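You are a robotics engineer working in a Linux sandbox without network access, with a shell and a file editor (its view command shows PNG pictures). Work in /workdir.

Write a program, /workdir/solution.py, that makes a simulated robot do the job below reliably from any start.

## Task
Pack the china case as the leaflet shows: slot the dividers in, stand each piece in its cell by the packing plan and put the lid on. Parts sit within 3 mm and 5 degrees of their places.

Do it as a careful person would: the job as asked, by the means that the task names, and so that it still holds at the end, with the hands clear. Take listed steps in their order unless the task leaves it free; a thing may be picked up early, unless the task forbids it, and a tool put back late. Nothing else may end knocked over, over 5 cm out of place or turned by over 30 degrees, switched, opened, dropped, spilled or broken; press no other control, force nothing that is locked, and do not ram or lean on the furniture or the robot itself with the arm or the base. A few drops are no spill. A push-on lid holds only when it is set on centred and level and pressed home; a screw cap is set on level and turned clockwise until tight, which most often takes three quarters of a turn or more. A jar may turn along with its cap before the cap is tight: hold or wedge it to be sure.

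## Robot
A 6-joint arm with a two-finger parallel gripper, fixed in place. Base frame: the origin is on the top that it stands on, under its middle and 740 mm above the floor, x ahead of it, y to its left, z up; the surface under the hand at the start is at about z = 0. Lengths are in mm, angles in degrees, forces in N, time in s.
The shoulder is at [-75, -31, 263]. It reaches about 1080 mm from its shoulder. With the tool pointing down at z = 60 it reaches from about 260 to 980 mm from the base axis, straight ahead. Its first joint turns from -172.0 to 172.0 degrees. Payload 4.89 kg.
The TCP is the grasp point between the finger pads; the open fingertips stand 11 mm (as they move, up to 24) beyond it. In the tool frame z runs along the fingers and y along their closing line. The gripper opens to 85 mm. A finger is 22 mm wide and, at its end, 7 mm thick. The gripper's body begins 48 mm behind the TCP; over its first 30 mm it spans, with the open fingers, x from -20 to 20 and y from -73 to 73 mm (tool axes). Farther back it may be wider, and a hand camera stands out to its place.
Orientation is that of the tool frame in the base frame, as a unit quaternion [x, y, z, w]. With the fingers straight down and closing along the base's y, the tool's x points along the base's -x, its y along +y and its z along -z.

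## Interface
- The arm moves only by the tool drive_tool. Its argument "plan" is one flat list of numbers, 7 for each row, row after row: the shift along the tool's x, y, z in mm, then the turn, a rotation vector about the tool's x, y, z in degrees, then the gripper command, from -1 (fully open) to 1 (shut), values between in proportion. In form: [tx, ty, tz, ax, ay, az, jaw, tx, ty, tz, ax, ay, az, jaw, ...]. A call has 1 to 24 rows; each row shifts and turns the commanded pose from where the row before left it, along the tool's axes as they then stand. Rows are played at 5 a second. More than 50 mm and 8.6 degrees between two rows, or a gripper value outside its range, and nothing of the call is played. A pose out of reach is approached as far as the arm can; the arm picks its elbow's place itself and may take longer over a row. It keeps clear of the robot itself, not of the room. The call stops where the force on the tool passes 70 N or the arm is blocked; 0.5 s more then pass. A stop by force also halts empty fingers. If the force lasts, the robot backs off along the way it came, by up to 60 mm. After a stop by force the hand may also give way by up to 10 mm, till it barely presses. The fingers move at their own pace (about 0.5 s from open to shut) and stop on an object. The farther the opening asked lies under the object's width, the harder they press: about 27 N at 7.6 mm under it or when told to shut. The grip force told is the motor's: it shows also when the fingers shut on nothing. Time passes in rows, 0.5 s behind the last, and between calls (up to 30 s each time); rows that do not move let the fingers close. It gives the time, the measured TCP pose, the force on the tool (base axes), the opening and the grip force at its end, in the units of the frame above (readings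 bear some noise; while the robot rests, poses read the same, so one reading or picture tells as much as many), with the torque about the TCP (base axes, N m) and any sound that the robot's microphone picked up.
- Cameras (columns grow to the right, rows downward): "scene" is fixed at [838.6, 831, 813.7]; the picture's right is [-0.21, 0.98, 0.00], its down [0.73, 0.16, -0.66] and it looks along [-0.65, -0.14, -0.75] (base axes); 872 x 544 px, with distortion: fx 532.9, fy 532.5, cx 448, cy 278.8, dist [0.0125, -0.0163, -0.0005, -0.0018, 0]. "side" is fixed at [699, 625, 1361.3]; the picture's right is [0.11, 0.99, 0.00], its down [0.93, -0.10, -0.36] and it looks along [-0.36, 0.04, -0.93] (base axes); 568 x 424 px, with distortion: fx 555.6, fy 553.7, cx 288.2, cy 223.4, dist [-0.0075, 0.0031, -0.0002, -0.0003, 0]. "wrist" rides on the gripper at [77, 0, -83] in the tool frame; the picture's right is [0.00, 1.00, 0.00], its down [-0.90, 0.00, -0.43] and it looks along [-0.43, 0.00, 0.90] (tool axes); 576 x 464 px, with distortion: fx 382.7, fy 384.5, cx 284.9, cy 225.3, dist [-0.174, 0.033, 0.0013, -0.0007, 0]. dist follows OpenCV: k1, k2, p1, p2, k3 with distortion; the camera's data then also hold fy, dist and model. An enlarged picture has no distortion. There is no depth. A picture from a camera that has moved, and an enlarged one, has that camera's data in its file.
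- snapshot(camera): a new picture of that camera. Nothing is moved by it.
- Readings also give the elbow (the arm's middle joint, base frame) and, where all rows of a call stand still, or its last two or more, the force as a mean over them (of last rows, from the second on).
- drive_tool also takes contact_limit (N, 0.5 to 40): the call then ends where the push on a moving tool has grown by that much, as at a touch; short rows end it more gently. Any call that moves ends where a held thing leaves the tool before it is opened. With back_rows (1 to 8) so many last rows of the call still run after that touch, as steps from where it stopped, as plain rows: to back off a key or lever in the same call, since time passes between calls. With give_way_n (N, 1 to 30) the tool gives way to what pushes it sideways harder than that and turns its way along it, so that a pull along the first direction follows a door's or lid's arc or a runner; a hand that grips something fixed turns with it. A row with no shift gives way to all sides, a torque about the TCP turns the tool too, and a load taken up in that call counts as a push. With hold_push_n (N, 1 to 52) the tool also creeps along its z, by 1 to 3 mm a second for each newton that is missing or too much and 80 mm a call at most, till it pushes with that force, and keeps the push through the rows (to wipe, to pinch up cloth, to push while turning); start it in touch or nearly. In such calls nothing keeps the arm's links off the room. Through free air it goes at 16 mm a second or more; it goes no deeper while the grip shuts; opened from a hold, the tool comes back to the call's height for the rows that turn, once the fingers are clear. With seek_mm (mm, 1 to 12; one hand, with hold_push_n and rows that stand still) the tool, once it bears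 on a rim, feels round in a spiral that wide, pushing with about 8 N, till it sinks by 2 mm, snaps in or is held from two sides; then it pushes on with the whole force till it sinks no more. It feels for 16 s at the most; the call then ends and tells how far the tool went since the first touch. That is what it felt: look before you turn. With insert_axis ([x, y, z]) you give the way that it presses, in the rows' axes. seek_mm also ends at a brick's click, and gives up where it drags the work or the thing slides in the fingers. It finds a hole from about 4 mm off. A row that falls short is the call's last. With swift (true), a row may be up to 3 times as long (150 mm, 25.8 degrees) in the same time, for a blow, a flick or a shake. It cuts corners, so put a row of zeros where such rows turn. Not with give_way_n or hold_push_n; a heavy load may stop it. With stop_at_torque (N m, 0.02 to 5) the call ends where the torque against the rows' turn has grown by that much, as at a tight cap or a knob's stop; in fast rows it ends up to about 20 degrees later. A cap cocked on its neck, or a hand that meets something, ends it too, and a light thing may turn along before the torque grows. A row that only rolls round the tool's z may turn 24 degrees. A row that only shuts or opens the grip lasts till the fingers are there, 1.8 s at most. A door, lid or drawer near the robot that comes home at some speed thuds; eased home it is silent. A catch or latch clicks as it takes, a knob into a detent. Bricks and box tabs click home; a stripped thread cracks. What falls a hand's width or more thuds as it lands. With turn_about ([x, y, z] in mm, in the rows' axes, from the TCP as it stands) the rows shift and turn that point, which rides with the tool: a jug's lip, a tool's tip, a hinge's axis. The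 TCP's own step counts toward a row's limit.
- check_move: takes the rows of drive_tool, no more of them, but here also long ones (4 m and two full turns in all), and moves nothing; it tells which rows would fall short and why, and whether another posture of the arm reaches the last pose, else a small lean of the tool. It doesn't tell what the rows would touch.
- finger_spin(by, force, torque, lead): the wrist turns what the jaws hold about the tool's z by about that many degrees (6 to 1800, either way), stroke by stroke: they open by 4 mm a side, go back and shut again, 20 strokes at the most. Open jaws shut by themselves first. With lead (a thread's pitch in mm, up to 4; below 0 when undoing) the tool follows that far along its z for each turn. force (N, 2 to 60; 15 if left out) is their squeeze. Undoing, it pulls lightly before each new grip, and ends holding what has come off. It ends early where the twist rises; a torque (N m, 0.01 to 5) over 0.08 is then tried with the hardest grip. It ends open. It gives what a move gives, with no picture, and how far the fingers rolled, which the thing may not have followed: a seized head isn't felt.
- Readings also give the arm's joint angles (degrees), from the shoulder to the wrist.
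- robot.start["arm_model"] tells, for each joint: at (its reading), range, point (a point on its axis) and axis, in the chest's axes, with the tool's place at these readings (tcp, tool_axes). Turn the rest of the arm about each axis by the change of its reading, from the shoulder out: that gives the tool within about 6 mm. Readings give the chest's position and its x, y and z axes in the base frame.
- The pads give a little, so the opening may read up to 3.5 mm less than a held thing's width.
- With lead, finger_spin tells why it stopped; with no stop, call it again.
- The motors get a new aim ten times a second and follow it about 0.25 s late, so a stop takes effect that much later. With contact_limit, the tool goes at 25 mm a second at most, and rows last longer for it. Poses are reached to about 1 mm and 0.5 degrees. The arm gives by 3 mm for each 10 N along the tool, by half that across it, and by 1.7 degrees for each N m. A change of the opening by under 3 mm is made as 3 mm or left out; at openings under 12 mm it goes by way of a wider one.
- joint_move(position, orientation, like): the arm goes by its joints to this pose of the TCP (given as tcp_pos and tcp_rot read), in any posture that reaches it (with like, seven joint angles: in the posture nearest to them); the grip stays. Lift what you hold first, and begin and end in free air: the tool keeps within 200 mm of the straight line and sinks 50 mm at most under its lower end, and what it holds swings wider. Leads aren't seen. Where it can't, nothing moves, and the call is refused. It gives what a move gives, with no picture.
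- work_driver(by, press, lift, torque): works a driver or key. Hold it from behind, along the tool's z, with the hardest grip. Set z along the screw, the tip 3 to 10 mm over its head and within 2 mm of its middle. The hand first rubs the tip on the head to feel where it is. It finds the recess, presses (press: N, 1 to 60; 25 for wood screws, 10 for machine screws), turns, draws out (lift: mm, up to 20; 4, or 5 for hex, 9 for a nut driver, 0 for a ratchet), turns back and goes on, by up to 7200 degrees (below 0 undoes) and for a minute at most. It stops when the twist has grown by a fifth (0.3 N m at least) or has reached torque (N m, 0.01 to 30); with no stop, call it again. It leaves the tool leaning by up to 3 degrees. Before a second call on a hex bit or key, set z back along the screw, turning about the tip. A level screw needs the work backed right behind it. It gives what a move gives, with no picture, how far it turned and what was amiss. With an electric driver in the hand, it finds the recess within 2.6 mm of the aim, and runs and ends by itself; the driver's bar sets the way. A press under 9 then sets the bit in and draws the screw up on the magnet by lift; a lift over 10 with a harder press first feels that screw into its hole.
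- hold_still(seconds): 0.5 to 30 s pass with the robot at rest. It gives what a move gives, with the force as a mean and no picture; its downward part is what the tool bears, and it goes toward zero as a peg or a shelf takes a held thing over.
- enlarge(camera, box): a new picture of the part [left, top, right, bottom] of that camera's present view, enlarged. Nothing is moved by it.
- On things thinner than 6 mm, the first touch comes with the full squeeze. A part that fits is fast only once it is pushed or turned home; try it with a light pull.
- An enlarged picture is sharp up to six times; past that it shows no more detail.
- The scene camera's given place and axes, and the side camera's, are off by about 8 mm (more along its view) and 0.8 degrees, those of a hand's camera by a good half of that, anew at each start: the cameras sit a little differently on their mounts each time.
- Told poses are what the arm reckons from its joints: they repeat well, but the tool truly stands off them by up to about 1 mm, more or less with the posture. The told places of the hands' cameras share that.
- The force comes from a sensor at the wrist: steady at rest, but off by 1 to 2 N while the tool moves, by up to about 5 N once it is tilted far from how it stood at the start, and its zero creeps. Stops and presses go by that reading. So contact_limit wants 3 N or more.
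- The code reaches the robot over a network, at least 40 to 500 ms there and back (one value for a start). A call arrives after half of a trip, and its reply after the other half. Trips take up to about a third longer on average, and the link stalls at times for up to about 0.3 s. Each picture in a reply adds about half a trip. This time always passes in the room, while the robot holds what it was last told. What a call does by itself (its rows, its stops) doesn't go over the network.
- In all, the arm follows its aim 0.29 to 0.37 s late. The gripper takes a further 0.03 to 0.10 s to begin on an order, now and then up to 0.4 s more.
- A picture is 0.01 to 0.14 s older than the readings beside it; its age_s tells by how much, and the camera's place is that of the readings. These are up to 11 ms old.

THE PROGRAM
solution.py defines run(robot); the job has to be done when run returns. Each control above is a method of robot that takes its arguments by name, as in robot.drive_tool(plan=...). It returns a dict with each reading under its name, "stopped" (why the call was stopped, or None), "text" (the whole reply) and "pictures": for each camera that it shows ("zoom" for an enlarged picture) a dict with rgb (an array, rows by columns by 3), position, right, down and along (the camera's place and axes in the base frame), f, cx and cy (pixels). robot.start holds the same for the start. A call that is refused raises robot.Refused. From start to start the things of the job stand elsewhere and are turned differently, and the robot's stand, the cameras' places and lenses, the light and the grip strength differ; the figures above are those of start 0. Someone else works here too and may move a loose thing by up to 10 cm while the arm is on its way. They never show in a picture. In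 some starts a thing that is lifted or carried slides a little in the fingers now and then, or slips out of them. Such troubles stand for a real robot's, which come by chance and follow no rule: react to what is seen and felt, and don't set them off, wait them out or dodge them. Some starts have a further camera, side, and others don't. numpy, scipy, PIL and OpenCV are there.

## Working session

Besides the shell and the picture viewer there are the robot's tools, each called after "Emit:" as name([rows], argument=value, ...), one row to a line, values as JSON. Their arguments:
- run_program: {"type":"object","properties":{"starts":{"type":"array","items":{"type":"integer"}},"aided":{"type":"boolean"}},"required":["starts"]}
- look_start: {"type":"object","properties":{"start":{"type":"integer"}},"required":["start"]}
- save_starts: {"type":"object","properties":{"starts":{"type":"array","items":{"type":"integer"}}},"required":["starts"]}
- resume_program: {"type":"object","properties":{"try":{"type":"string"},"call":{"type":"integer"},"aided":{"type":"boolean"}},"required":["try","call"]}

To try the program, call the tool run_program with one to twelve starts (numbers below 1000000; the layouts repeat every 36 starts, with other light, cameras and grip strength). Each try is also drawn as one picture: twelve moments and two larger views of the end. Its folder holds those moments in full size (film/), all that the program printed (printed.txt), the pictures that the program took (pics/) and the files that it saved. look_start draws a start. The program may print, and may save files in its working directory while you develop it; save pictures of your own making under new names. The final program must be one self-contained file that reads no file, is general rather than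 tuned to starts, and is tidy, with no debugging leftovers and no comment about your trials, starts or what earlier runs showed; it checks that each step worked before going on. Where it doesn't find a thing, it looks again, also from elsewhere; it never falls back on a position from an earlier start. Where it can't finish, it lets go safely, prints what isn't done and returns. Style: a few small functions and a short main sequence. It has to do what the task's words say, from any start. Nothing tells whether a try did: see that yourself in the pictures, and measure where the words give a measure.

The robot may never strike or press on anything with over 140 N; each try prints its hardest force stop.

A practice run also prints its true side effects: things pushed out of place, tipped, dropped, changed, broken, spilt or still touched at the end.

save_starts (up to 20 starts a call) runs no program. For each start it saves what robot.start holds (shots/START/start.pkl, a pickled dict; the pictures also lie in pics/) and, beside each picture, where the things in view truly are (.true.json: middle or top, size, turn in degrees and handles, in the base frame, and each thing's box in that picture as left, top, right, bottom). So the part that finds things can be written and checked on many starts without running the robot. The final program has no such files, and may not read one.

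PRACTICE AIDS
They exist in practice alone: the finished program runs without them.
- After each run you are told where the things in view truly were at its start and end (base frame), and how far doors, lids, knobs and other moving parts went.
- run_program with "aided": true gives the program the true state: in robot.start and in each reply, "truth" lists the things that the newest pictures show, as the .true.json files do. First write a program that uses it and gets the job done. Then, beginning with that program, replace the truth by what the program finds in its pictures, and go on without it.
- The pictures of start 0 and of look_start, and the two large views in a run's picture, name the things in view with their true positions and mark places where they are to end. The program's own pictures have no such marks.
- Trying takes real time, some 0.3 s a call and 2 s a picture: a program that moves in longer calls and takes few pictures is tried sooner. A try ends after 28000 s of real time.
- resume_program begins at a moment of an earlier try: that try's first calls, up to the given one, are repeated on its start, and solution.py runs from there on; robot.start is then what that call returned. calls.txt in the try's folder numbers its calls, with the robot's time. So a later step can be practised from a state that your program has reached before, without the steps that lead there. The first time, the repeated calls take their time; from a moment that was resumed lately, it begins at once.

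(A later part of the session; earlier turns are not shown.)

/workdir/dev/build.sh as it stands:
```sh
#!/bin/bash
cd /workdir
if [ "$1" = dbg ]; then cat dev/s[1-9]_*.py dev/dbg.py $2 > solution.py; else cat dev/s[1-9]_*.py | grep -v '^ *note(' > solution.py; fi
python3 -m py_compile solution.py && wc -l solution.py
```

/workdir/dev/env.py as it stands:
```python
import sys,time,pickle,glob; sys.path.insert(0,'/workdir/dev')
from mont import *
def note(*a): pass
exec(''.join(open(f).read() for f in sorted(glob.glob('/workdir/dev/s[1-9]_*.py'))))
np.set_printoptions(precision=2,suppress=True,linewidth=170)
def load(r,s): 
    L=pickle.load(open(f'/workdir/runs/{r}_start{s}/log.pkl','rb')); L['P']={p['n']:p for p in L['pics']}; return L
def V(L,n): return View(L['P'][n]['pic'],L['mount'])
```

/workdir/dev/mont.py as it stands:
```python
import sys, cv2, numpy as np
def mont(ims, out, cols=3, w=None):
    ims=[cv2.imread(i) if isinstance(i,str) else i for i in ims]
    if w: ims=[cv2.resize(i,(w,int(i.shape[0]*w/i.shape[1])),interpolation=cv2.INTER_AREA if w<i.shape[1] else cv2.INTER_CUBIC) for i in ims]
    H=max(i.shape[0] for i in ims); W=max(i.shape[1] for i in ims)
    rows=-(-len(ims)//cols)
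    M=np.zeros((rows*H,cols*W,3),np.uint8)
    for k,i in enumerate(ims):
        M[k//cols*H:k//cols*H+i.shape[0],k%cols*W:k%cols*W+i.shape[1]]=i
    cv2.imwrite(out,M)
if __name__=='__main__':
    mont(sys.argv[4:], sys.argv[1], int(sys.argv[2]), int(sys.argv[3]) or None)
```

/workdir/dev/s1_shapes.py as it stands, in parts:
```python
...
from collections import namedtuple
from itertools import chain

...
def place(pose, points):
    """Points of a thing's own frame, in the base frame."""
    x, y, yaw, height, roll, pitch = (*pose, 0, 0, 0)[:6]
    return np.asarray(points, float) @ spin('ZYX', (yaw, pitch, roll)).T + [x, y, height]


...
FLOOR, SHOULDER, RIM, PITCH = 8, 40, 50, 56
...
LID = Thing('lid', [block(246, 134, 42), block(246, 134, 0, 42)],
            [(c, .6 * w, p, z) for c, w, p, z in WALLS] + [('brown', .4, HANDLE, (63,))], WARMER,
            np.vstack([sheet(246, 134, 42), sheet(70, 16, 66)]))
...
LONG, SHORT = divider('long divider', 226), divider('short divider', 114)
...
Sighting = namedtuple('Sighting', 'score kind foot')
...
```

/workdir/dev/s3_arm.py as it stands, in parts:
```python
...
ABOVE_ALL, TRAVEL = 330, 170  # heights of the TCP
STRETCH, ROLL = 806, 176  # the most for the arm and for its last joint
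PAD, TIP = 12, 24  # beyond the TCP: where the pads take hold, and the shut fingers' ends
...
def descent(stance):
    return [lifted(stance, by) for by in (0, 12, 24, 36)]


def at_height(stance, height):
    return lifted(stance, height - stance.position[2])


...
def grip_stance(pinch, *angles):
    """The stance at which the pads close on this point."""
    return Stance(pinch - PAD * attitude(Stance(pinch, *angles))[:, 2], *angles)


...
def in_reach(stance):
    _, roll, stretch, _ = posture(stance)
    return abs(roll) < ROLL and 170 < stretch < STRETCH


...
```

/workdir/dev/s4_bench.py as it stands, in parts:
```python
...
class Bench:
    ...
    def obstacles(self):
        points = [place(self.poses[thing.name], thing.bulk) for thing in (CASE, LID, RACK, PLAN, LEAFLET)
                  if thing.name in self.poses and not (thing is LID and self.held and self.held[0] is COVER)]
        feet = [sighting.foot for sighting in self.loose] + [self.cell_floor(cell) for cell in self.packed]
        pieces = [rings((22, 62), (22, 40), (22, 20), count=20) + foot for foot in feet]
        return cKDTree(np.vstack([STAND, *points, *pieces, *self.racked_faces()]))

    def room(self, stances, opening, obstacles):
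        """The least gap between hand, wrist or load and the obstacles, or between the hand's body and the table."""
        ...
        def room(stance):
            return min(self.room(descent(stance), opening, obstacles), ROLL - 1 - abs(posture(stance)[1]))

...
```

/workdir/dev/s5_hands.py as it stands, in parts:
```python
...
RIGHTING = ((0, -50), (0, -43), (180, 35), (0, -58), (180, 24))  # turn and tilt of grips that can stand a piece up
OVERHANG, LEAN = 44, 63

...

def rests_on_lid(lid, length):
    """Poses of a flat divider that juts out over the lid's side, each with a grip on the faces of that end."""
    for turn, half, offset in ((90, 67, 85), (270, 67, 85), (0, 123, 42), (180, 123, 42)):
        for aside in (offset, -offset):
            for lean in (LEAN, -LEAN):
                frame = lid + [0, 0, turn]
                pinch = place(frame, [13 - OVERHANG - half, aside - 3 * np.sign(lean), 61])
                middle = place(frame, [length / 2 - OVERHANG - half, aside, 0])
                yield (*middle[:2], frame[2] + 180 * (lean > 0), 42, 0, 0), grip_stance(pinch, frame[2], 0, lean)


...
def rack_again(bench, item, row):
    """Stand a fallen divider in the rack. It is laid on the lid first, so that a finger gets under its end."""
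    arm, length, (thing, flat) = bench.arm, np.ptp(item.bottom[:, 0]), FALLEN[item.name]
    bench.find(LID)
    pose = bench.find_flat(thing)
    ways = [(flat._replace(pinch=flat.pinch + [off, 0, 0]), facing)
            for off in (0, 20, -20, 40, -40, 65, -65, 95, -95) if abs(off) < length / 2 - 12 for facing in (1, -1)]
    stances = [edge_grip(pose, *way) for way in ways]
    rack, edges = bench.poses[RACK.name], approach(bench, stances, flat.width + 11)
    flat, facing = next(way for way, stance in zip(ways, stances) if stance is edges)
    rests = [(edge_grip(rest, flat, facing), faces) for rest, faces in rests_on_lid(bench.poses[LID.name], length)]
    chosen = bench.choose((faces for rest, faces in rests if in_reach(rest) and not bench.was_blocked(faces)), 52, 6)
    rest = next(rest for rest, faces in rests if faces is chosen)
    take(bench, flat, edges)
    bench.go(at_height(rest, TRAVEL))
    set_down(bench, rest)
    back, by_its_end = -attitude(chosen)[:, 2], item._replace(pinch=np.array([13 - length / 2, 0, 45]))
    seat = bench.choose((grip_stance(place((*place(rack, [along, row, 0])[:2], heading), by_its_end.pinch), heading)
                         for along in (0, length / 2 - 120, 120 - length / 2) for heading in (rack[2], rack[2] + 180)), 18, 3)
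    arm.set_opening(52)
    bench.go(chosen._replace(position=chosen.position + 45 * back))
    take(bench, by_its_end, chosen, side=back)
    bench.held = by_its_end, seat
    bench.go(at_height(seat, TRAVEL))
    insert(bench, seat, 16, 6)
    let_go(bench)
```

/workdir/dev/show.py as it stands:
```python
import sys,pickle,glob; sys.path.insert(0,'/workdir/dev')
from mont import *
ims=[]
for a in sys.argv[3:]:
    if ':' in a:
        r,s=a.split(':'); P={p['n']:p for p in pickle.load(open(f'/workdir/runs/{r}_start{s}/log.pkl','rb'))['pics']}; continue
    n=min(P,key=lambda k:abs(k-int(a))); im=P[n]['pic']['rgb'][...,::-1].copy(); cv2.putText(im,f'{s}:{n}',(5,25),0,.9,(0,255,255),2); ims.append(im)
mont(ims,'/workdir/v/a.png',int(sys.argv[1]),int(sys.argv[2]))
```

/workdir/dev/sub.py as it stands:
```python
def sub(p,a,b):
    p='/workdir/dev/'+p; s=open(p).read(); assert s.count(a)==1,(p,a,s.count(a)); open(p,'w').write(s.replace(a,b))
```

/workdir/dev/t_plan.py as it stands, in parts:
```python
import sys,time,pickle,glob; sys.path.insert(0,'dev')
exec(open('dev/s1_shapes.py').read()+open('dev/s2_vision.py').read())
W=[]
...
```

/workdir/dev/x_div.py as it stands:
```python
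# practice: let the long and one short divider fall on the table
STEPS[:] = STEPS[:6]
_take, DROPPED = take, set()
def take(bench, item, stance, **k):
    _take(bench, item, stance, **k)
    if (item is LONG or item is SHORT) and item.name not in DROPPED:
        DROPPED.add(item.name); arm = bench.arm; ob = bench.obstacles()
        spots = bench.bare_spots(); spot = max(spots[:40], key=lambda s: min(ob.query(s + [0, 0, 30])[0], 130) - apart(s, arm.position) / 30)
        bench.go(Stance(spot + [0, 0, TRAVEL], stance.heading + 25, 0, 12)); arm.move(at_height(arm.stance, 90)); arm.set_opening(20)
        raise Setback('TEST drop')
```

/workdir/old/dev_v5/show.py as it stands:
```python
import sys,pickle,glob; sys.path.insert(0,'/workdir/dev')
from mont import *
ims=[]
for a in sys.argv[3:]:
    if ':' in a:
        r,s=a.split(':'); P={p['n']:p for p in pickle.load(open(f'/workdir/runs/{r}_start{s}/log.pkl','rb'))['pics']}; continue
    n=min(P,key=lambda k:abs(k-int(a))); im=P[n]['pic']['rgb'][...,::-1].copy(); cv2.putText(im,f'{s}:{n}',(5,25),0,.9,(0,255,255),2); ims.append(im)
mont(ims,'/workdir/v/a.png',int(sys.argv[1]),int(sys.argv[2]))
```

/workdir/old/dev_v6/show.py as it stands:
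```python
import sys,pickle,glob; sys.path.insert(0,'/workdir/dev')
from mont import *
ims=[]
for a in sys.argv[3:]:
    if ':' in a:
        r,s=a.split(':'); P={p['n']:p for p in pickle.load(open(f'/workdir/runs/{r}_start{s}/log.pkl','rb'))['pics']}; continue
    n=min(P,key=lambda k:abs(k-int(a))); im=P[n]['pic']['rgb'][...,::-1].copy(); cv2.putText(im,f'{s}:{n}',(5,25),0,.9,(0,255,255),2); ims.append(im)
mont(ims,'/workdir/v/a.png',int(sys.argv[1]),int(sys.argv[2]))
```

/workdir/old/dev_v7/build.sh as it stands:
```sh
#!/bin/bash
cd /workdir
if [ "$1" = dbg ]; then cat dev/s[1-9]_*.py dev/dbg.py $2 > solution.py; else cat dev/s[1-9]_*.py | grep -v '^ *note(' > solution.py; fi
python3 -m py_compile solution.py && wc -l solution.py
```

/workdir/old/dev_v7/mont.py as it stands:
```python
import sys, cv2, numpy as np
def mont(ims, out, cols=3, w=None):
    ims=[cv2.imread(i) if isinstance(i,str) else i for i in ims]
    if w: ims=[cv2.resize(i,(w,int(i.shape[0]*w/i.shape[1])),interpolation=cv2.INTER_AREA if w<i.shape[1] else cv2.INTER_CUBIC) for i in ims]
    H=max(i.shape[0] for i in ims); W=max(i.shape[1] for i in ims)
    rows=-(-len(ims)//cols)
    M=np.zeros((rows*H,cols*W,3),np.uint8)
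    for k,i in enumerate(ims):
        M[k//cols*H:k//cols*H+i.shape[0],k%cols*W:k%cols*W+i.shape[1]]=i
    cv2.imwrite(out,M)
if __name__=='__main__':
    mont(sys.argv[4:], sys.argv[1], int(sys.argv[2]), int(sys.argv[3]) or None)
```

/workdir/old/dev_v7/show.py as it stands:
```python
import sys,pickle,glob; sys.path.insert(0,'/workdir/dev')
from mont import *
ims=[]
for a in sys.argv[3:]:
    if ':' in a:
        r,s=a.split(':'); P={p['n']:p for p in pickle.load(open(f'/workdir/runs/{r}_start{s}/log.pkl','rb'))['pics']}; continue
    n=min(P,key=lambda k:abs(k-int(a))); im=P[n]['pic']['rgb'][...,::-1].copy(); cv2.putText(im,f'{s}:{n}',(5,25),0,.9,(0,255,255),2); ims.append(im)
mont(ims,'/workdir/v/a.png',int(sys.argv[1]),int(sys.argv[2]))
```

Emit:
run_program(starts=[5119,5121,5122,5123,5124,5125], aided=true)

```text
start 5119: the program ran to its end; ended at 929 s after 761 calls; force stops 0; side effects: none; picture: runs/052_start5119/film.png
truly, at the start (base frame, mm): china case middle [578.0, -140.0, 25.0], turned -45.0 degrees; long divider middle [484.0, 157.0, 26.0], turned -40.0 degrees; short divider middle [383.0, 151.0, 26.0], turned -40.0 degrees; short divider middle [494.0, 57.0, 26.0], turned -40.0 degrees; short divider middle [461.0, 130.0, 26.0], turned -40.0 degrees; egg cup middle [470.0, -215.0, 31.0], turned 22.0 degrees; egg cup middle [647.0, -356.0, 31.0], turned 4.0 degrees; egg cup middle [858.0, -399.0, 31.0], turned -29.0 degrees; egg cup middle [723.0, -131.0, 31.0], turned -33.0 degrees; cordial cup middle [789.0, -261.0, 32.0], turned -15.0 degrees; cordial cup middle [820.0, -136.0, 32.0], turned -175.0 degrees; salt shaker middle [907.0, -242.0, 33.0], turned 135.0 degrees; pepper shaker middle [911.0, -346.0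, 33.0], turned 18.0 degrees; china case lid middle [308.0, -17.0, 33.0], turned -66.0 degrees; divider rack middle [461.0, 130.0, 9.0], turned -40.0 degrees
truly, at the end (base frame, mm): china case middle [578.0, -140.0, 25.0], turned -45.0 degrees; long divider middle [578.0, -140.0, 29.0], turned -45.0 degrees; short divider middle [331.0, -331.0, 2.0], turned -21.0 degrees; short divider middle [579.0, -140.0, 29.0], turned 45.0 degrees; short divider middle [539.0, -99.0, 29.0], turned 45.0 degrees; egg cup middle [470.0, -215.0, 31.0], turned 22.0 degrees; egg cup middle [647.0, -356.0, 31.0], turned 4.0 degrees; egg cup middle [858.0, -399.0, 31.0], turned -29.0 degrees; egg cup middle [723.0, -131.0, 31.0], turned -33.0 degrees; cordial cup middle [789.0, -261.0, 32.0], turned -15.0 degrees; cordial cup middle [820.0, -136.0, 32.0], turned -175.0 degrees; salt shaker middle [907.0, -242.0, 33.0], turned 135.0 degrees; pepper shaker middle [911.0, -346.0, 33.0], turned 18.0 degrees; china case lid middle [308.0, -17.0, 33.0], turned -66.0 degrees
Stopped, as the hand cannot get there. Not done: short divider.

start 5121: the program ran to its end; ended at 611 s after 464 calls; force stops 0; side effects: none; picture: runs/052_start5121/film.png
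truly, at the start (base frame, mm): china case middle [568.0, -203.0, 25.0], turned 19.0 degrees; long divider middle [511.0, 139.0, 26.0], turned -56.0 degrees; short divider middle [412.0, 161.0, 26.0], turned -56.0 degrees; short divider middle [493.0, 39.0, 26.0], turned -56.0 degrees; short divider middle [481.0, 120.0, 26.0], turned -56.0 degrees; egg cup middle [596.0, -428.0, 31.0], turned -37.0 degrees; egg cup middle [795.0, -319.0, 31.0], turned 140.0 degrees; egg cup middle [930.0, -379.0, 31.0], turned -37.0 degrees; egg cup middle [711.0, -77.0, 31.0], turned -76.0 degrees; cordial cup middle [836.0, -247.0, 32.0], turned -174.0 degrees; cordial cup middle [675.0, -323.0, 32.0], turned 75.0 degrees; salt shaker middle [824.0, -462.0, 33.0], turned -77.0 degrees; pepper shaker middle [1014.0, -366.0, 33.0], turned -51.0 degrees; china case lid middle [293.0, -27.0, 33.0], turned -38.0 degrees
truly, at the end (base frame, mm): china case middle [567.0, -203.0, 25.0], turned 19.0 degrees; long divider middle [567.0, -203.0, 29.0], turned -161.0 degrees; short divider middle [620.0, -184.0, 29.0], turned 109.0 degrees; short divider middle [515.0, -221.0, 29.0], turned -71.0 degrees; short divider middle [567.0, -203.0, 29.0], turned -71.0 degrees; egg cup middle [596.0, -428.0, 31.0], turned -37.0 degrees; egg cup middle [795.0, -319.0, 31.0], turned 140.0 degrees; egg cup middle [930.0, -379.0, 31.0], turned -37.0 degrees; egg cup middle [711.0, -77.0, 31.0], turned -76.0 degrees; cordial cup middle [836.0, -247.0, 32.0], turned -174.0 degrees; cordial cup middle [675.0, -323.0, 32.0], turned 75.0 degrees; salt shaker middle [824.0, -462.0, 33.0], turned -77.0 degrees; pepper shaker middle [1014.0, -366.0, 33.0], turned -51.0 degrees; china case lid middle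 [293.0, -27.0, 33.0], turned -38.0 degrees

start 5122: the program ran to its end; ended at 279 s after 431 calls; force stops 0; side effects: none; picture: runs/052_start5122/film.png
truly, at the start (base frame, mm): china case middle [593.0, -168.0, 25.0], turned -41.0 degrees; long divider middle [484.0, 165.0, 26.0], turned -46.0 degrees; short divider middle [383.0, 169.0, 26.0], turned -46.0 degrees; short divider middle [484.0, 64.0, 26.0], turned -46.0 degrees; short divider middle [459.0, 141.0, 26.0], turned -46.0 degrees; egg cup middle [962.0, -295.0, 31.0], turned 172.0 degrees; egg cup middle [911.0, -444.0, 31.0], turned -41.0 degrees; egg cup middle [819.0, -513.0, 31.0], turned -107.0 degrees; egg cup middle [1054.0, -324.0, 31.0], turned -172.0 degrees; cordial cup middle [685.0, -402.0, 32.0], turned -52.0 degrees; cordial cup middle [598.0, -353.0, 32.0], turned 67.0 degrees; salt shaker middle [851.0, -317.0, 33.0], turned 164.0 degrees; pepper shaker middle [428.0, -193.0, 33.0], turned 110.0 degrees; china case lid middle [349.0, -24.0, 33.0], turned -37.0 degrees; divider rack middle [459.0, 141.0, 9.0], turned -46.0 degrees; leaflet middle [737.0, 176.0, 133.0], turned -42.0 degrees
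truly, at the end (base frame, mm): china case middle [593.0, -168.0, 25.0], turned -41.0 degrees; long divider middle [367.0, -89.0, 48.0], turned 144.0 degrees; short divider middle [383.0, 169.0, 26.0], turned -46.0 degrees; short divider middle [484.0, 64.0, 26.0], turned -46.0 degrees; short divider middle [459.0, 141.0, 26.0], turned -46.0 degrees; egg cup middle [962.0, -295.0, 31.0], turned 172.0 degrees; egg cup middle [911.0, -444.0, 31.0], turned -41.0 degrees; egg cup middle [819.0, -513.0, 31.0], turned -107.0 degrees; egg cup middle [1054.0, -324.0, 31.0], turned -172.0 degrees; cordial cup middle [685.0, -402.0, 32.0], turned -52.0 degrees; cordial cup middle [598.0, -353.0, 32.0], turned 67.0 degrees; salt shaker middle [851.0, -317.0, 33.0], turned 164.0 degrees; pepper shaker middle [428.0, -193.0, 33.0], turned 110.0 degrees; china case lid middle [349.0, -24.0, 33.0], turned -37.0 degrees; divider rack middle [459.0, 141.0, 9.0], turned -46.0 degrees
Stopped, as the hand cannot get there. Not done: long divider, short divider, short divider, short divider.

start 5123: the program ran to its end; ended at 620 s after 450 calls; force stops 0; side effects: none; picture: runs/052_start5123/film.png
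truly, at the start (base frame, mm): china case middle [552.0, -96.0, 25.0], turned -134.0 degrees; long divider middle [443.0, 134.0, 26.0], turned -37.0 degrees; short divider middle [343.0, 122.0, 26.0], turned -37.0 degrees; short divider middle [459.0, 34.0, 26.0], turned -37.0 degrees; short divider middle [422.0, 106.0, 26.0], turned -37.0 degrees; egg cup middle [890.0, -260.0, 31.0], turned 50.0 degrees; egg cup middle [541.0, -427.0, 31.0], turned -126.0 degrees; egg cup middle [775.0, -478.0, 31.0], turned -10.0 degrees; egg cup middle [757.0, -115.0, 31.0], turned 130.0 degrees; cordial cup middle [695.0, -320.0, 32.0], turned 55.0 degrees; cordial cup middle [868.0, -394.0, 32.0], turned 97.0 degrees; salt shaker middle [605.0, -276.0, 33.0], turned -91.0 degrees; pepper shaker middle [789.0, -183.0, 33.0], turned 63.0 degrees; china case lid middle [280.0, -21.0, 33.0], turned -36.0 degrees
truly, at the end (base frame, mm): china case middle [553.0, -96.0, 25.0], turned -134.0 degrees; long divider middle [553.0, -95.0, 29.0], turned 46.0 degrees; short divider middle [514.0, -136.0, 29.0], turned 136.0 degrees; short divider middle [552.0, -95.0, 29.0], turned 136.0 degrees; short divider middle [592.0, -55.0, 29.0], turned 136.0 degrees; egg cup middle [890.0, -260.0, 31.0], turned 50.0 degrees; egg cup middle [541.0, -427.0, 31.0], turned -126.0 degrees; egg cup middle [775.0, -478.0, 31.0], turned -10.0 degrees; egg cup middle [757.0, -115.0, 31.0], turned 130.0 degrees; cordial cup middle [695.0, -320.0, 32.0], turned 55.0 degrees; cordial cup middle [868.0, -394.0, 32.0], turned 97.0 degrees; salt shaker middle [605.0, -276.0, 33.0], turned -91.0 degrees; pepper shaker middle [789.0, -183.0, 33.0], turned 63.0 degrees; china case lid middle [280.0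, -21.0, 33.0], turned -36.0 degrees; divider rack middle [422.0, 106.0, 9.0], turned -37.0 degrees

start 5124: the program ran to its end; ended at 783 s after 504 calls; force stops 0; side effects: none; picture: runs/052_start5124/film.png
truly, at the start (base frame, mm): china case middle [700.0, -192.0, 25.0], turned -117.0 degrees; long divider middle [493.0, 76.0, 26.0], turned -43.0 degrees; short divider middle [392.0, 74.0, 26.0], turned -43.0 degrees; short divider middle [499.0, -25.0, 26.0], turned -43.0 degrees; short divider middle [469.0, 50.0, 26.0], turned -43.0 degrees; egg cup middle [842.0, -265.0, 31.0], turned -60.0 degrees; egg cup middle [963.0, -517.0, 31.0], turned -38.0 degrees; egg cup middle [940.0, -213.0, 31.0], turned -43.0 degrees; egg cup middle [720.0, -549.0, 31.0], turned -87.0 degrees; cordial cup middle [746.0, -388.0, 32.0], turned -109.0 degrees; cordial cup middle [909.0, -357.0, 32.0], turned 61.0 degrees; salt shaker middle [1029.0, -316.0, 33.0], turned -129.0 degrees; pepper shaker middle [683.0, -456.0, 33.0], turned 84.0 degrees; china case lid middle [347.0, -79.0, 33.0], turned 150.0 degrees; divider rack middle [469.0, 50.0, 9.0], turned -43.0 degrees; leaflet middle [774.0, 143.0, 133.0], turned -44.0 degrees
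truly, at the end (base frame, mm): china case middle [700.0, -192.0, 25.0], turned -117.0 degrees; long divider middle [700.0, -192.0, 29.0], turned -117.0 degrees; short divider middle [701.0, -192.0, 29.0], turned 153.0 degrees; short divider middle [675.0, -242.0, 29.0], turned 153.0 degrees; short divider middle [726.0, -142.0, 29.0], turned 153.0 degrees; egg cup middle [842.0, -265.0, 31.0], turned -60.0 degrees; egg cup middle [963.0, -517.0, 31.0], turned -38.0 degrees; egg cup middle [940.0, -213.0, 31.0], turned -43.0 degrees; egg cup middle [720.0, -549.0, 31.0], turned -87.0 degrees; cordial cup middle [746.0, -388.0, 32.0], turned -109.0 degrees; cordial cup middle [909.0, -357.0, 32.0], turned 61.0 degrees; salt shaker middle [1029.0, -316.0, 33.0], turned -129.0 degrees; pepper shaker middle [683.0, -456.0, 33.0], turned 84.0 degrees; china case lid middle [347.0, -79.0, 33.0], turned 150.0 degrees

start 5125: the program ran to its end; ended at 509 s after 436 calls; force stops 0; side effects: none; picture: runs/052_start5125/film.png
truly, at the start (base frame, mm): china case middle [581.0, -175.0, 25.0], turned -112.0 degrees; long divider middle [483.0, 164.0, 26.0], turned -36.0 degrees; short divider middle [383.0, 150.0, 26.0], turned -36.0 degrees; short divider middle [502.0, 64.0, 26.0], turned -36.0 degrees; short divider middle [463.0, 135.0, 26.0], turned -36.0 degrees; egg cup middle [866.0, -131.0, 31.0], turned 147.0 degrees; egg cup middle [955.0, -337.0, 31.0], turned 139.0 degrees; egg cup middle [863.0, -568.0, 31.0], turned -161.0 degrees; egg cup middle [747.0, -256.0, 31.0], turned -20.0 degrees; cordial cup middle [710.0, -596.0, 32.0], turned -56.0 degrees; cordial cup middle [881.0, -306.0, 32.0], turned -28.0 degrees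; salt shaker middle [752.0, -383.0, 33.0], turned -141.0 degrees; pepper shaker middle [836.0, -216.0, 33.0], turned 79.0 degrees; china case lid middle [331.0, -47.0, 33.0], turned -56.0 degrees
truly, at the end (base frame, mm): china case middle [582.0, -175.0, 25.0], turned -112.0 degrees; long divider middle [582.0, -176.0, 29.0], turned -112.0 degrees; short divider middle [561.0, -227.0, 29.0], turned -22.0 degrees; short divider middle [582.0, -176.0, 29.0], turned -22.0 degrees; short divider middle [603.0, -124.0, 29.0], turned -22.0 degrees; egg cup middle [866.0, -131.0, 31.0], turned 147.0 degrees; egg cup middle [955.0, -337.0, 31.0], turned 139.0 degrees; egg cup middle [863.0, -568.0, 31.0], turned -161.0 degrees; egg cup middle [747.0, -256.0, 31.0], turned -20.0 degrees; cordial cup middle [710.0, -596.0, 32.0], turned -56.0 degrees; cordial cup middle [881.0, -306.0, 32.0], turned -28.0 degrees; salt shaker middle [752.0, -383.0, 33.0], turned -141.0 degrees; pepper shaker middle [836.0, -216.0, 33.0], turned 79.0 degrees; china case lid middle [331.0, -47.0, 33.0], turned -56.0 degrees
```

```bash
cd /workdir && python3 dev/ver.py 052 4 | cut -c1-260; grep -c leant runs/052*/log.txt; for s in 5119 5122; do echo == $s; grep -n -E '^# (SETBACK|DROP|propped|gripped|seated|placed|approach|WARN|on top|NO)|stopped' runs/052_start$s/log.txt | cut -c1-150 | head -48 | tail -36; done
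```

```text
5119 n8+4 piece 303.5 div 337.1 lid 296.7 z33 tilt 90 | 90: drop; 239: drop; 294:hand cannot get there; 442:hand cannot get there
5121 n8+4 piece 394.1 div 1.0 lid 325.7 z33 tilt 0 | 100: drop; 253: drop
5122 n8+4 piece 398.4 div 346.9 lid 283.3 z33 tilt 91 | 82: drop; 157:thing is in the way at the long divider; 204:hand cannot get there; 213:hand cannot get there
5123 n8+4 piece 406.3 div 1.4 lid 283.1 z33 tilt 0 | 83: drop; 236: drop
5124 n8+4 piece 364.2 div 1.0 lid 370.6 z33 tilt 0 | 84: drop; 144:fingers missed the long divider; 294: drop
5125 n8+4 piece 418.2 div 1.0 lid 281.8 z33 tilt 0 | 79: drop; 226: drop
runs/052_start5119/log.txt:0
runs/052_start5121/log.txt:0
runs/052_start5122/log.txt:0
runs/052_start5123/log.txt:0
runs/052_start5124/log.txt:0
runs/052_start5125/log.txt:0
== 5119
137:# gripped long divider
143:176 t233 r15 contact=3 [558.7  91.5  60. ] h139.5 F [0.3, 1.0, 0.7] T [-0.07, -0.04, -0.02] o 3.9 stopped in row 15: the force on the tool changed
144:# seated 3.0
151:# approach [463. 181.  48.] [320.   0.   0.]
158:# gripped long divider
168:203 t272 r24 contact=3 [ 557.2 -119.5   87.4] h-45.5 F [-0.1, 0.1, 0.5] T [-0.02, 0.03, 0.03] o 3.9 stopped in row 11: the force on the tool chang
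170:205 t282 r14 contact=3 [ 557.5 -119.3   51. ] h-45.3 F [-0.2, -0.2, 0.5] T [-0.05, -0.01, -0.01] o 3.9 stopped in row 14: the force on the tool ch
172:# seated -0.0
179:214 t296 r10 contact=10 [ 589.1 -151.8   73.6] h-45.3 F [0.4, -0.1, 1.7] T [0.05, 0.13, 0.03] o 0.0 stopped in row 10: the force on the tool chang
190:# approach [409. 143.  48.] [319.   0.   0.]
197:# gripped short divider
203:# SETBACK TEST drop
225:# on top 0.0 [0.49 0.51] [275.5  80.9  23.6  38.2  -1.3  -0.5]
230:# on top 0.22 [0.17 0.13] [ 701.1 -108.   135.9   42.1   -0.7   18.5]
240:# propped [ 331.2 -331.  -200.9    1.9   -4.5   -0.1]
241:# approach [ 331. -331.   22.] [-201.    0.   -0.]
244:# WARN tight []
245:# SETBACK the hand cannot get there
259:# approach [488. 123.  48.] [320.   0.   0.]
266:# gripped short divider
276:331 t435 r24 contact=3 [556.9 -81.8  70.1] h44.8 F [-0.1, -0.1, -0.2] T [-0.02, 0.02, 0.02] o 3.9 stopped in row 20: the force on the tool changed
278:333 t443 r4 contact=3 [557.  -81.9  51.4] h44.6 F [-0.2, 0.0, 1.4] T [-0.03, -0.03, 0.0] o 3.9 stopped in row 4: the force on the tool changed by 
280:# seated 0.4
299:# approach [523.  51.  48.] [320.   0.   0.]
306:# gripped short divider
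316:374 t500 r24 contact=3 [ 596.3 -121.5   87.3] h44.9 F [-0.4, -0.3, -0.4] T [-0.01, 0.0, 0.0] o 3.9 stopped in row 11: the force on the tool change
318:376 t507 r13 contact=3 [ 596.7 -121.5   72.7] h44.5 F [-0.7, -0.4, -0.1] T [0.05, -0.08, 0.01] o 3.9 stopped in row 3: the force on the tool chang
321:378 t514 r7 contact=3 [ 596.9 -121.6   56.9] h44.8 F [-0.9, -1.1, 0.4] T [-0.02, 0.03, 0.02] o 3.9 stopped in row 6: the force on the tool changed
323:# seated 5.9
330:387 t528 r11 contact=10 [ 589.5 -128.7   73.6] h44.3 F [-0.3, 0.0, 1.6] T [0.0, -0.01, 0.02] o 0.0 stopped in row 11: the force on the tool change
348:# on top 0.0 [0.49 0.51] [275.8  80.7  23.9  38.3  -0.7  -0. ]
353:# on top 0.25 [0.25 0.2 ] [ 696.7 -155.2   45.8   55.3    9.9   -5.4]
369:# propped [ 331.  -330.9  159.     1.5   -3.5   -0.5]
370:# approach [ 331. -331.   22.] [159.   0.  -0.]
375:# WARN tight []
376:# SETBACK the hand cannot get there
== 5122
130:# SETBACK something is in the way at the long divider
152:# on top 0.63 [0.89 0.96] [418.  -22.7 323.9  48.8  -1.   -1.3]
153:# propped [418.  -22.7 323.9  48.8  -1.   -1.3]
154:# approach [418. -23.  69.] [324.   0.  -0.]
158:# WARN tight [-5.]
162:# gripped long divider
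167:202 t234 r11 contact=3 [367.8 -89.5  68.4] h143.5 F [0.2, -0.4, 1.1] T [0.08, 0.1, 0.0] o 42.0 stopped in row 5: the force on the tool changed by 
168:# placed 4.4
171:# NO row 2: joint 6 at its end (1 is at the shoulder); short by 76.0 mm and 3.0 degrees; anothe
172:# NO row 1: joint 6 at its end (1 is at the shoulder); short by 12.0 mm and 0.0 degrees; anothe
173:# NO row 2: joint 6 at its end (1 is at the shoulder); short by 76.0 mm and 3.0 degrees; anothe
174:# NO row 1: joint 6 at its end (1 is at the shoulder); short by 12.0 mm and 0.0 degrees; anothe
175:# NO row 2: joint 6 at its end (1 is at the shoulder); short by 76.0 mm and 3.0 degrees; anothe
176:# NO row 1: joint 6 at its end (1 is at the shoulder); short by 12.0 mm and 0.0 degrees; anothe
177:# WARN tight []
178:# SETBACK the hand cannot get there
182:# NO row 2: joint 6 at its end (1 is at the shoulder); short by 45.0 mm and 1.0 degrees; anothe
183:# NO row 2: joint 6 at its end (1 is at the shoulder); short by 45.0 mm and 1.0 degrees; anothe
184:# NO row 1: joint 6 at its end (1 is at the shoulder); short by 12.0 mm and 0.0 degrees; anothe
185:# NO row 2: joint 6 at its end (1 is at the shoulder); short by 45.0 mm and 1.0 degrees; anothe
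186:# NO row 2: joint 6 at its end (1 is at the shoulder); short by 76.0 mm and 3.0 degrees; anothe
187:# NO row 2: joint 6 at its end (1 is at the shoulder); short by 45.0 mm and 1.0 degrees; anothe
188:# NO row 2: joint 6 at its end (1 is at the shoulder); short by 76.0 mm and 3.0 degrees; anothe
189:# NO row 2: joint 6 at its end (1 is at the shoulder); short by 45.0 mm and 1.0 degrees; anothe
190:# NO row 1: joint 6 at its end (1 is at the shoulder); short by 45.0 mm and 1.0 degrees; anothe
191:# NO row 1: joint 6 at its end (1 is at the shoulder); short by 12.0 mm and 0.0 degrees; anothe
192:# NO row 2: joint 6 at its end (1 is at the shoulder); short by 12.0 mm and 0.0 degrees; anothe
193:# NO row 1: joint 6 at its end (1 is at the shoulder); short by 45.0 mm and 1.0 degrees; anothe
194:# NO row 1: joint 6 at its end (1 is at the shoulder); short by 12.0 mm and 0.0 degrees; anothe
195:# NO row 1: joint 6 at its end (1 is at the shoulder); short by 12.0 mm and 0.0 degrees; anothe
196:# NO row 2: joint 6 at its end (1 is at the shoulder); short by 45.0 mm and 1.0 degrees; anothe
197:# NO row 2: joint 6 at its end (1 is at the shoulder); short by 76.0 mm and 3.0 degrees; anothe
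198:# NO row 2: joint 6 at its end (1 is at the shoulder); short by 45.0 mm and 1.0 degrees; anothe
199:# NO row 1: joint 6 at its end (1 is at the shoulder); short by 45.0 mm and 1.0 degrees; anothe
200:# NO row 2: joint 6 at its end (1 is at the shoulder); short by 76.0 mm and 3.0 degrees; anothe
201:# NO row 2: joint 6 at its end (1 is at the shoulder); short by 12.0 mm and 0.0 degrees; anothe
```

```bash
cd /workdir && sed -n '96,131p;153,178p' runs/052_start5122/log.txt | grep -v '^# NO' | sed 's/ T \[[^]]*\]//; s/  */ /g' | cut -c1-170; python3 dev/show.py 4 400 052:5122 125 163 183 187
```

```text
120 pic wrist 
# on top -0.0 [0.13 0.06] [ 698.1 -213.7 26.4 38.2 -58. 13.7]
121 t128 r1 [ 593.5 -168. 220.4] h-41.0 F [-0.1, 0.0, 0.2] o 85.2 
124 t131 r9 [ 457.5 -427. 170. ] h-41.0 F [-0.2, 0.1, 0.3] o 85.2 
125 pic wrist 
# pin fallen long divider [-0.95 1.67 1.47] [ 431.8 -405.7 -23.8 0.5 0.7 -0.3]
128 t135 r10 [ 431.8 -405.7 170.3] h-113.9 F [0.2, -0.4, -0.2] o 85.2 
129 pic wrist 
# pin fallen long divider [1.94 1.94 1.74] [ 432.1 -406.2 -23.7 -0.3 4. -0.3]
132 t139 r12 [ 431.8 -405.7 169.9] h156.5 F [0.1, -0.3, 0.0] o 85.2 
133 pic wrist 
# propped [ 432.4 -405.6 -23.7 2.1 5.4 -0.3]
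# approach [ 432. -406. 22.] [-24. 0. 0.]
135 t141 r1 [ 431.7 -405.7 169.9] h156.6 F [-0.1, 0.0, -0.1] o 53.2 
137 t146 r24 [ 432.1 -405.3 170. ] h-23.7 F [-0.1, -0.1, 0.2] o 53.2 
138 t148 r3 [ 432.3 -405.7 72. ] h-23.8 F [-0.3, -0.2, 0.6] o 53.2 
# WARN tight [-4.]
140 t149 r1 [ 432.1 -405.8 67. ] h-23.7 F [-0.3, -0.2, 0.7] o 53.2 
141 t152 r10 contact=4 [ 432.2 -405.6 22.4] h-23.8 F [-0.6, -0.2, 0.5] o 53.2 
142 t153 r1 [ 432.2 -405.5 22.6] h-23.7 F [-0.2, 0.0, 1.3] o 42.0 | long divider [ -0.4 0.4 -20.6] yaw -0 tilt 90
# gripped long divider
143 t155 r8 [ 431.7 -404.6 169.4] h-23.8 F [-0.1, -0.1, -0.8] o 42.0 | long divider [ 0. 0.7 -20.4] yaw -0 tilt 90
145 t158 r11 [420.5 -21.4 170.3] h-36.8 F [-0.3, -0.6, -0.4] o 42.0 | long divider [ -0.6 0. -20.3] yaw -0 tilt 90
146 t163 r20 contact=4 [417.7 -22.7 70.4] h-36.5 F [-0.6, -0.3, 1.1] o 42.0 | long divider [ -0.4 -0.7 -20.4] yaw -1 tilt 90
147 t164 r9 contact=3 [417.7 -22.7 68.5] h-36.3 F [0.1, 0.1, 1.0] o 42.0 stopped in row 3: the force on the tool changed by | long divider [ -0.4 -0.7 -20.5] yaw 0 tilt 9
# placed 4.5
148 t166 r1 [417.6 -22.7 68.5] h-36.8 F [0.0, -0.2, 0.5] o 52.0 
149 t168 r6 [417.6 -22.7 170.5] h-36.8 F [-0.2, -0.2, -0.5] o 52.0 
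151 t168 r1 [417.6 -22.7 170.2] h-36.8 F [-0.4, -0.2, -0.3] o 52.0 
153 t174 r24 [500.7 -33.4 169.4] h94.5 F [0.4, 1.0, -0.4] o 52.0 
154 t177 r9 [531.1 -36.7 169.5] h143.8 F [0.0, 1.0, 0.0] o 52.0 
155 t178 r3 [530.2 -38.6 86.7] h143.9 F [0.4, 1.3, 0.7] o 52.0 
156 t179 r1 [530.8 -38.8 86.7] h143.2 F [0.3, 1.3, 0.1] o 52.0 
157 t181 r9 contact=4 [518.5 -54.9 77. ] h142.9 F [-1.0, 1.1, 1.4] o 52.0 stopped in row 7: the force on the tool changed by 
# SETBACK something is in the way at the long divider
158 t182 r1 [518.7 -55.3 76. ] h142.8 F [0.5, -0.2, 2.3] o 66.5 
# propped [418. -22.7 323.9 48.8 -1. -1.3]
# approach [418. -23. 69.] [324. 0. -0.]
189 t212 r1 [349.8 -24. 218.9] h-36.4 F [0.0, 0.2, -0.1] o 52.9 
191 t214 r3 [417.7 -22.8 171. ] h-36.5 F [-0.7, -0.2, 0.3] o 52.9 
192 t215 r2 [418.3 -22.9 118.4] h-35.9 F [-0.4, -0.2, 0.3] o 52.9 
# WARN tight [-5.]
194 t216 r1 [418.1 -23.1 114.1] h-36.0 F [-0.2, -0.2, 0.4] o 52.9 
195 t219 r10 contact=4 [418.1 -22.7 68.8] h-36.5 F [0.0, -0.5, 0.6] o 52.9 
196 t220 r1 [418.1 -22.7 68.7] h-36.5 F [0.0, -0.6, 0.5] o 42.0 | long divider [ -0.5 0.5 -20.7] yaw 0 tilt 90
# gripped long divider
197 t222 r6 [417.9 -22.4 170.5] h-36.0 F [-0.2, -0.1, -1.2] o 42.0 | long divider [ -0.4 -1. -20.5] yaw 0 tilt 91
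199 t227 r24 [370.4 -87.3 169.8] h150.9 F [0.3, 0.3, -0.2] o 42.0 | long divider [ 0.5 -0.1 -20.8] yaw 0 tilt 90
200 t228 r1 [367.8 -89.7 169.7] h143.4 F [0.4, -0.1, -0.1] o 42.0 | long divider [ 1.1 -0.1 -20.7] yaw -0 tilt 90
201 t233 r20 contact=4 [367.7 -89.6 73.2] h143.5 F [-0.5, -0.2, 1.9] o 42.0 | long divider [ 0.9 -0.1 -21.2] yaw 0 tilt 91
202 t234 r11 contact=3 [367.8 -89.5 68.4] h143.5 F [0.2, -0.4, 1.1] o 42.0 stopped in row 5: the force on the tool changed by | long divider [ 0.9 0.1 -20.4] yaw 0 tilt 9
# placed 4.4
203 t236 r1 [367.7 -89.4 68.3] h143.5 F [0.0, -0.1, 0.2] o 52.0 
204 t238 r6 [367.7 -90.1 170.3] h143.5 F [0.2, 0.0, -0.1] o 52.0 
# WARN tight []
# SETBACK the hand cannot get there
```

View /workdir/v/a.png

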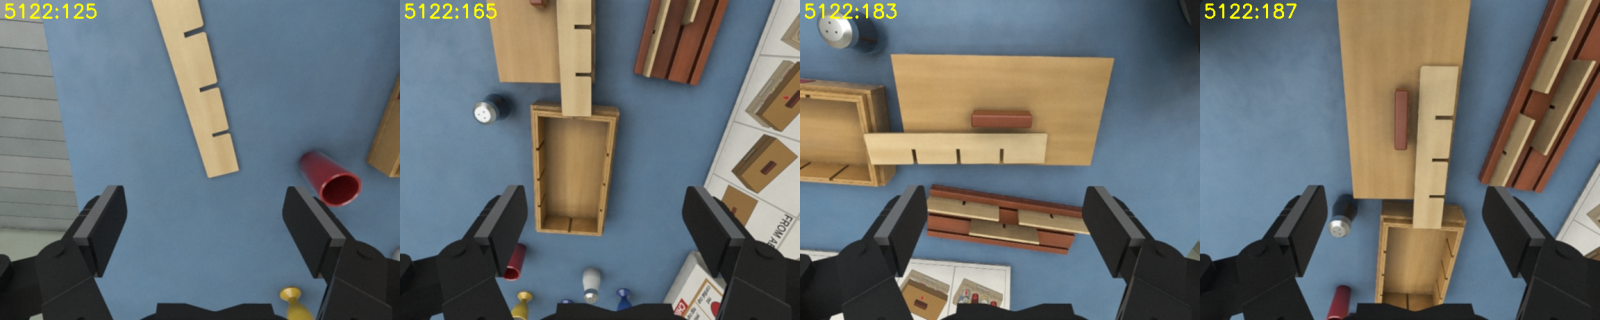

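```bash
cd /workdir && cat > /tmp/e3.py <<'EOF'
exec(open('/workdir/dev/sub.py').read())
sub('s3_arm.py', "STRETCH, ROLL = 806, 176", "STRETCH, ROLL = 806, 172")
sub('s5_hands.py', '''def rests_on_lid(lid, length):
    """Poses of a flat divider that juts out over the lid's side, each with a grip on the faces of that end."""
    for turn, half, offset in ((90, 67, 85), (270, 67, 85), (0, 123, 42), (180, 123, 42)):
        for aside in (offset, -offset):
            for lean in (LEAN, -LEAN):
                frame = lid + [0, 0, turn]
                pinch = place(frame, [13 - OVERHANG - half, aside - 3 * np.sign(lean), 61])
                middle = place(frame, [length / 2 - OVERHANG - half, aside, 0])
                yield (*middle[:2], frame[2] + 180 * (lean > 0), 42, 0, 0), grip_stance(pinch, frame[2], 0, lean)
''', '''def ledges(lid, case, length):
    """Poses of a flat divider that juts out over a side of the lid or case, each with a grip on the faces of that end."""
    for box, top, turn, out, offset in ((lid, 42, 90, 111, 85), (lid, 42, 0, 167, 42), (case, RIM, 90, 107, 84), (case, RIM, 90, 107, 28)):
        for frame, aside, lean in product((box + [0, 0, turn], box + [0, 0, turn + 180]), (offset, -offset), (LEAN, -LEAN)):
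            pinch = place(frame, [13 - out, aside - 3 * np.sign(lean), top + 19])
            middle = place(frame, [length / 2 - out, aside, 0])
            yield (*middle[:2], frame[2] + 180 * (lean > 0), top, 0, 0), grip_stance(pinch, frame[2], 0, lean)
''')
sub('s5_hands.py', "OVERHANG, LEAN = 44, 63", "LEAN = 63  # of the hand that takes a flat divider by its faces")
sub('s5_hands.py', "rests_on_lid(bench.poses[LID.name], length)", "ledges(bench.poses[LID.name], bench.case, length)")
sub('s5_hands.py', "It is laid on the lid first, so", "It is laid on a ledge first, so")
sub('s1_shapes.py', "from itertools import chain", "from itertools import chain, product")
EOF
python3 /tmp/e3.py; cat > /tmp/p.py <<'EOF'
exec(open('/workdir/dev/env.py').read())
class B(Bench):
    def __init__(s): s.held=None; s.packed=set(); s.racked=[]; s.loose=[]
rows=[]
for f in sorted(glob.glob('runs/04[345]*/log.pkl')):
    L=pickle.load(open(f,'rb')); b=B(); b.poses=dict(L['poses']); T={}
    for p in L['pics'][:8]:
        for t in p['truth'] or []: T[(t['name'],tuple(np.round(np.array(t['centre'])/20)))]=t
    for t in T.values():
        if t['name']=='china case lid': b.poses['lid']=np.array([*t['centre'][:2],t['yaw']])
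        if t['name']=='china case': b.poses['case']=np.array([*t['centre'][:2],t['yaw']])
        if 'cup' in t['name'] or 'shaker' in t['name']: b.loose.append(Sighting(1,'red',np.array([*t['centre'][:2],0])))
    b.racked=[(LONG,r,np.array([*place(b.poses['rack'],[0,r,0])[:2],b.poses['rack'][2]])) for r in (-35,0)]
    ob=b.obstacles(); out=[]
    for new in (0,1):
        HOUSINGS=(50,65,65,80) if new else (50,50,-99,50)
        r=[b.room(descent(s),52,ob) if in_reach(s) and in_reach(at_height(s,TRAVEL)) else -99 for rest,s in ledges(b.poses['lid'],b.case,114)]
        out+=[sum(x>=6 for x in r[:16]),sum(x>=6 for x in r[16:])]
    rows.append(out)
rows=np.array(rows); print(rows.T); print((rows==0).sum(0), ((rows[:,2]+rows[:,3])==0).sum())
EOF
python3 /tmp/p.py
```

```text
[[ 7  5  7  4  7  6  4  9  9  7  8  8  7  8  3  4  7  6  9  7  8  8  4  7  8  9  7  7  4  6  7 10  7  5  5  7]
 [ 7  3  5  7  9 11  4  6  6  7 11  6 12  9  8  9  9 12  9  4 11 12  6 11 11 15  6  7  9  4 12 10 13  8  8  6]
 [ 7  5  7  4  7  6  2  9  9  7  7  8  7  8  3  4  7  6  9  6  8  8  4  7  8  8  7  7  4  6  7 10  7  4  3  7]
 [ 5  3  3  6  7 10  2  6  6  5  6  6  6  7  8  9  8 10  6  2  9 10  6 11 11 15  3  5  5  3  6  6 11  8  4  5]]
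[0 0 0 0] 0
```

```bash
cd /workdir && sed -n '/^def ledges/,/^def edge_grip/p' dev/s5_hands.py | awk '{print length}' | sort -n | tail -1; dev/build.sh dbg dev/x_div.py
```

```text
139
1524 solution.py
```

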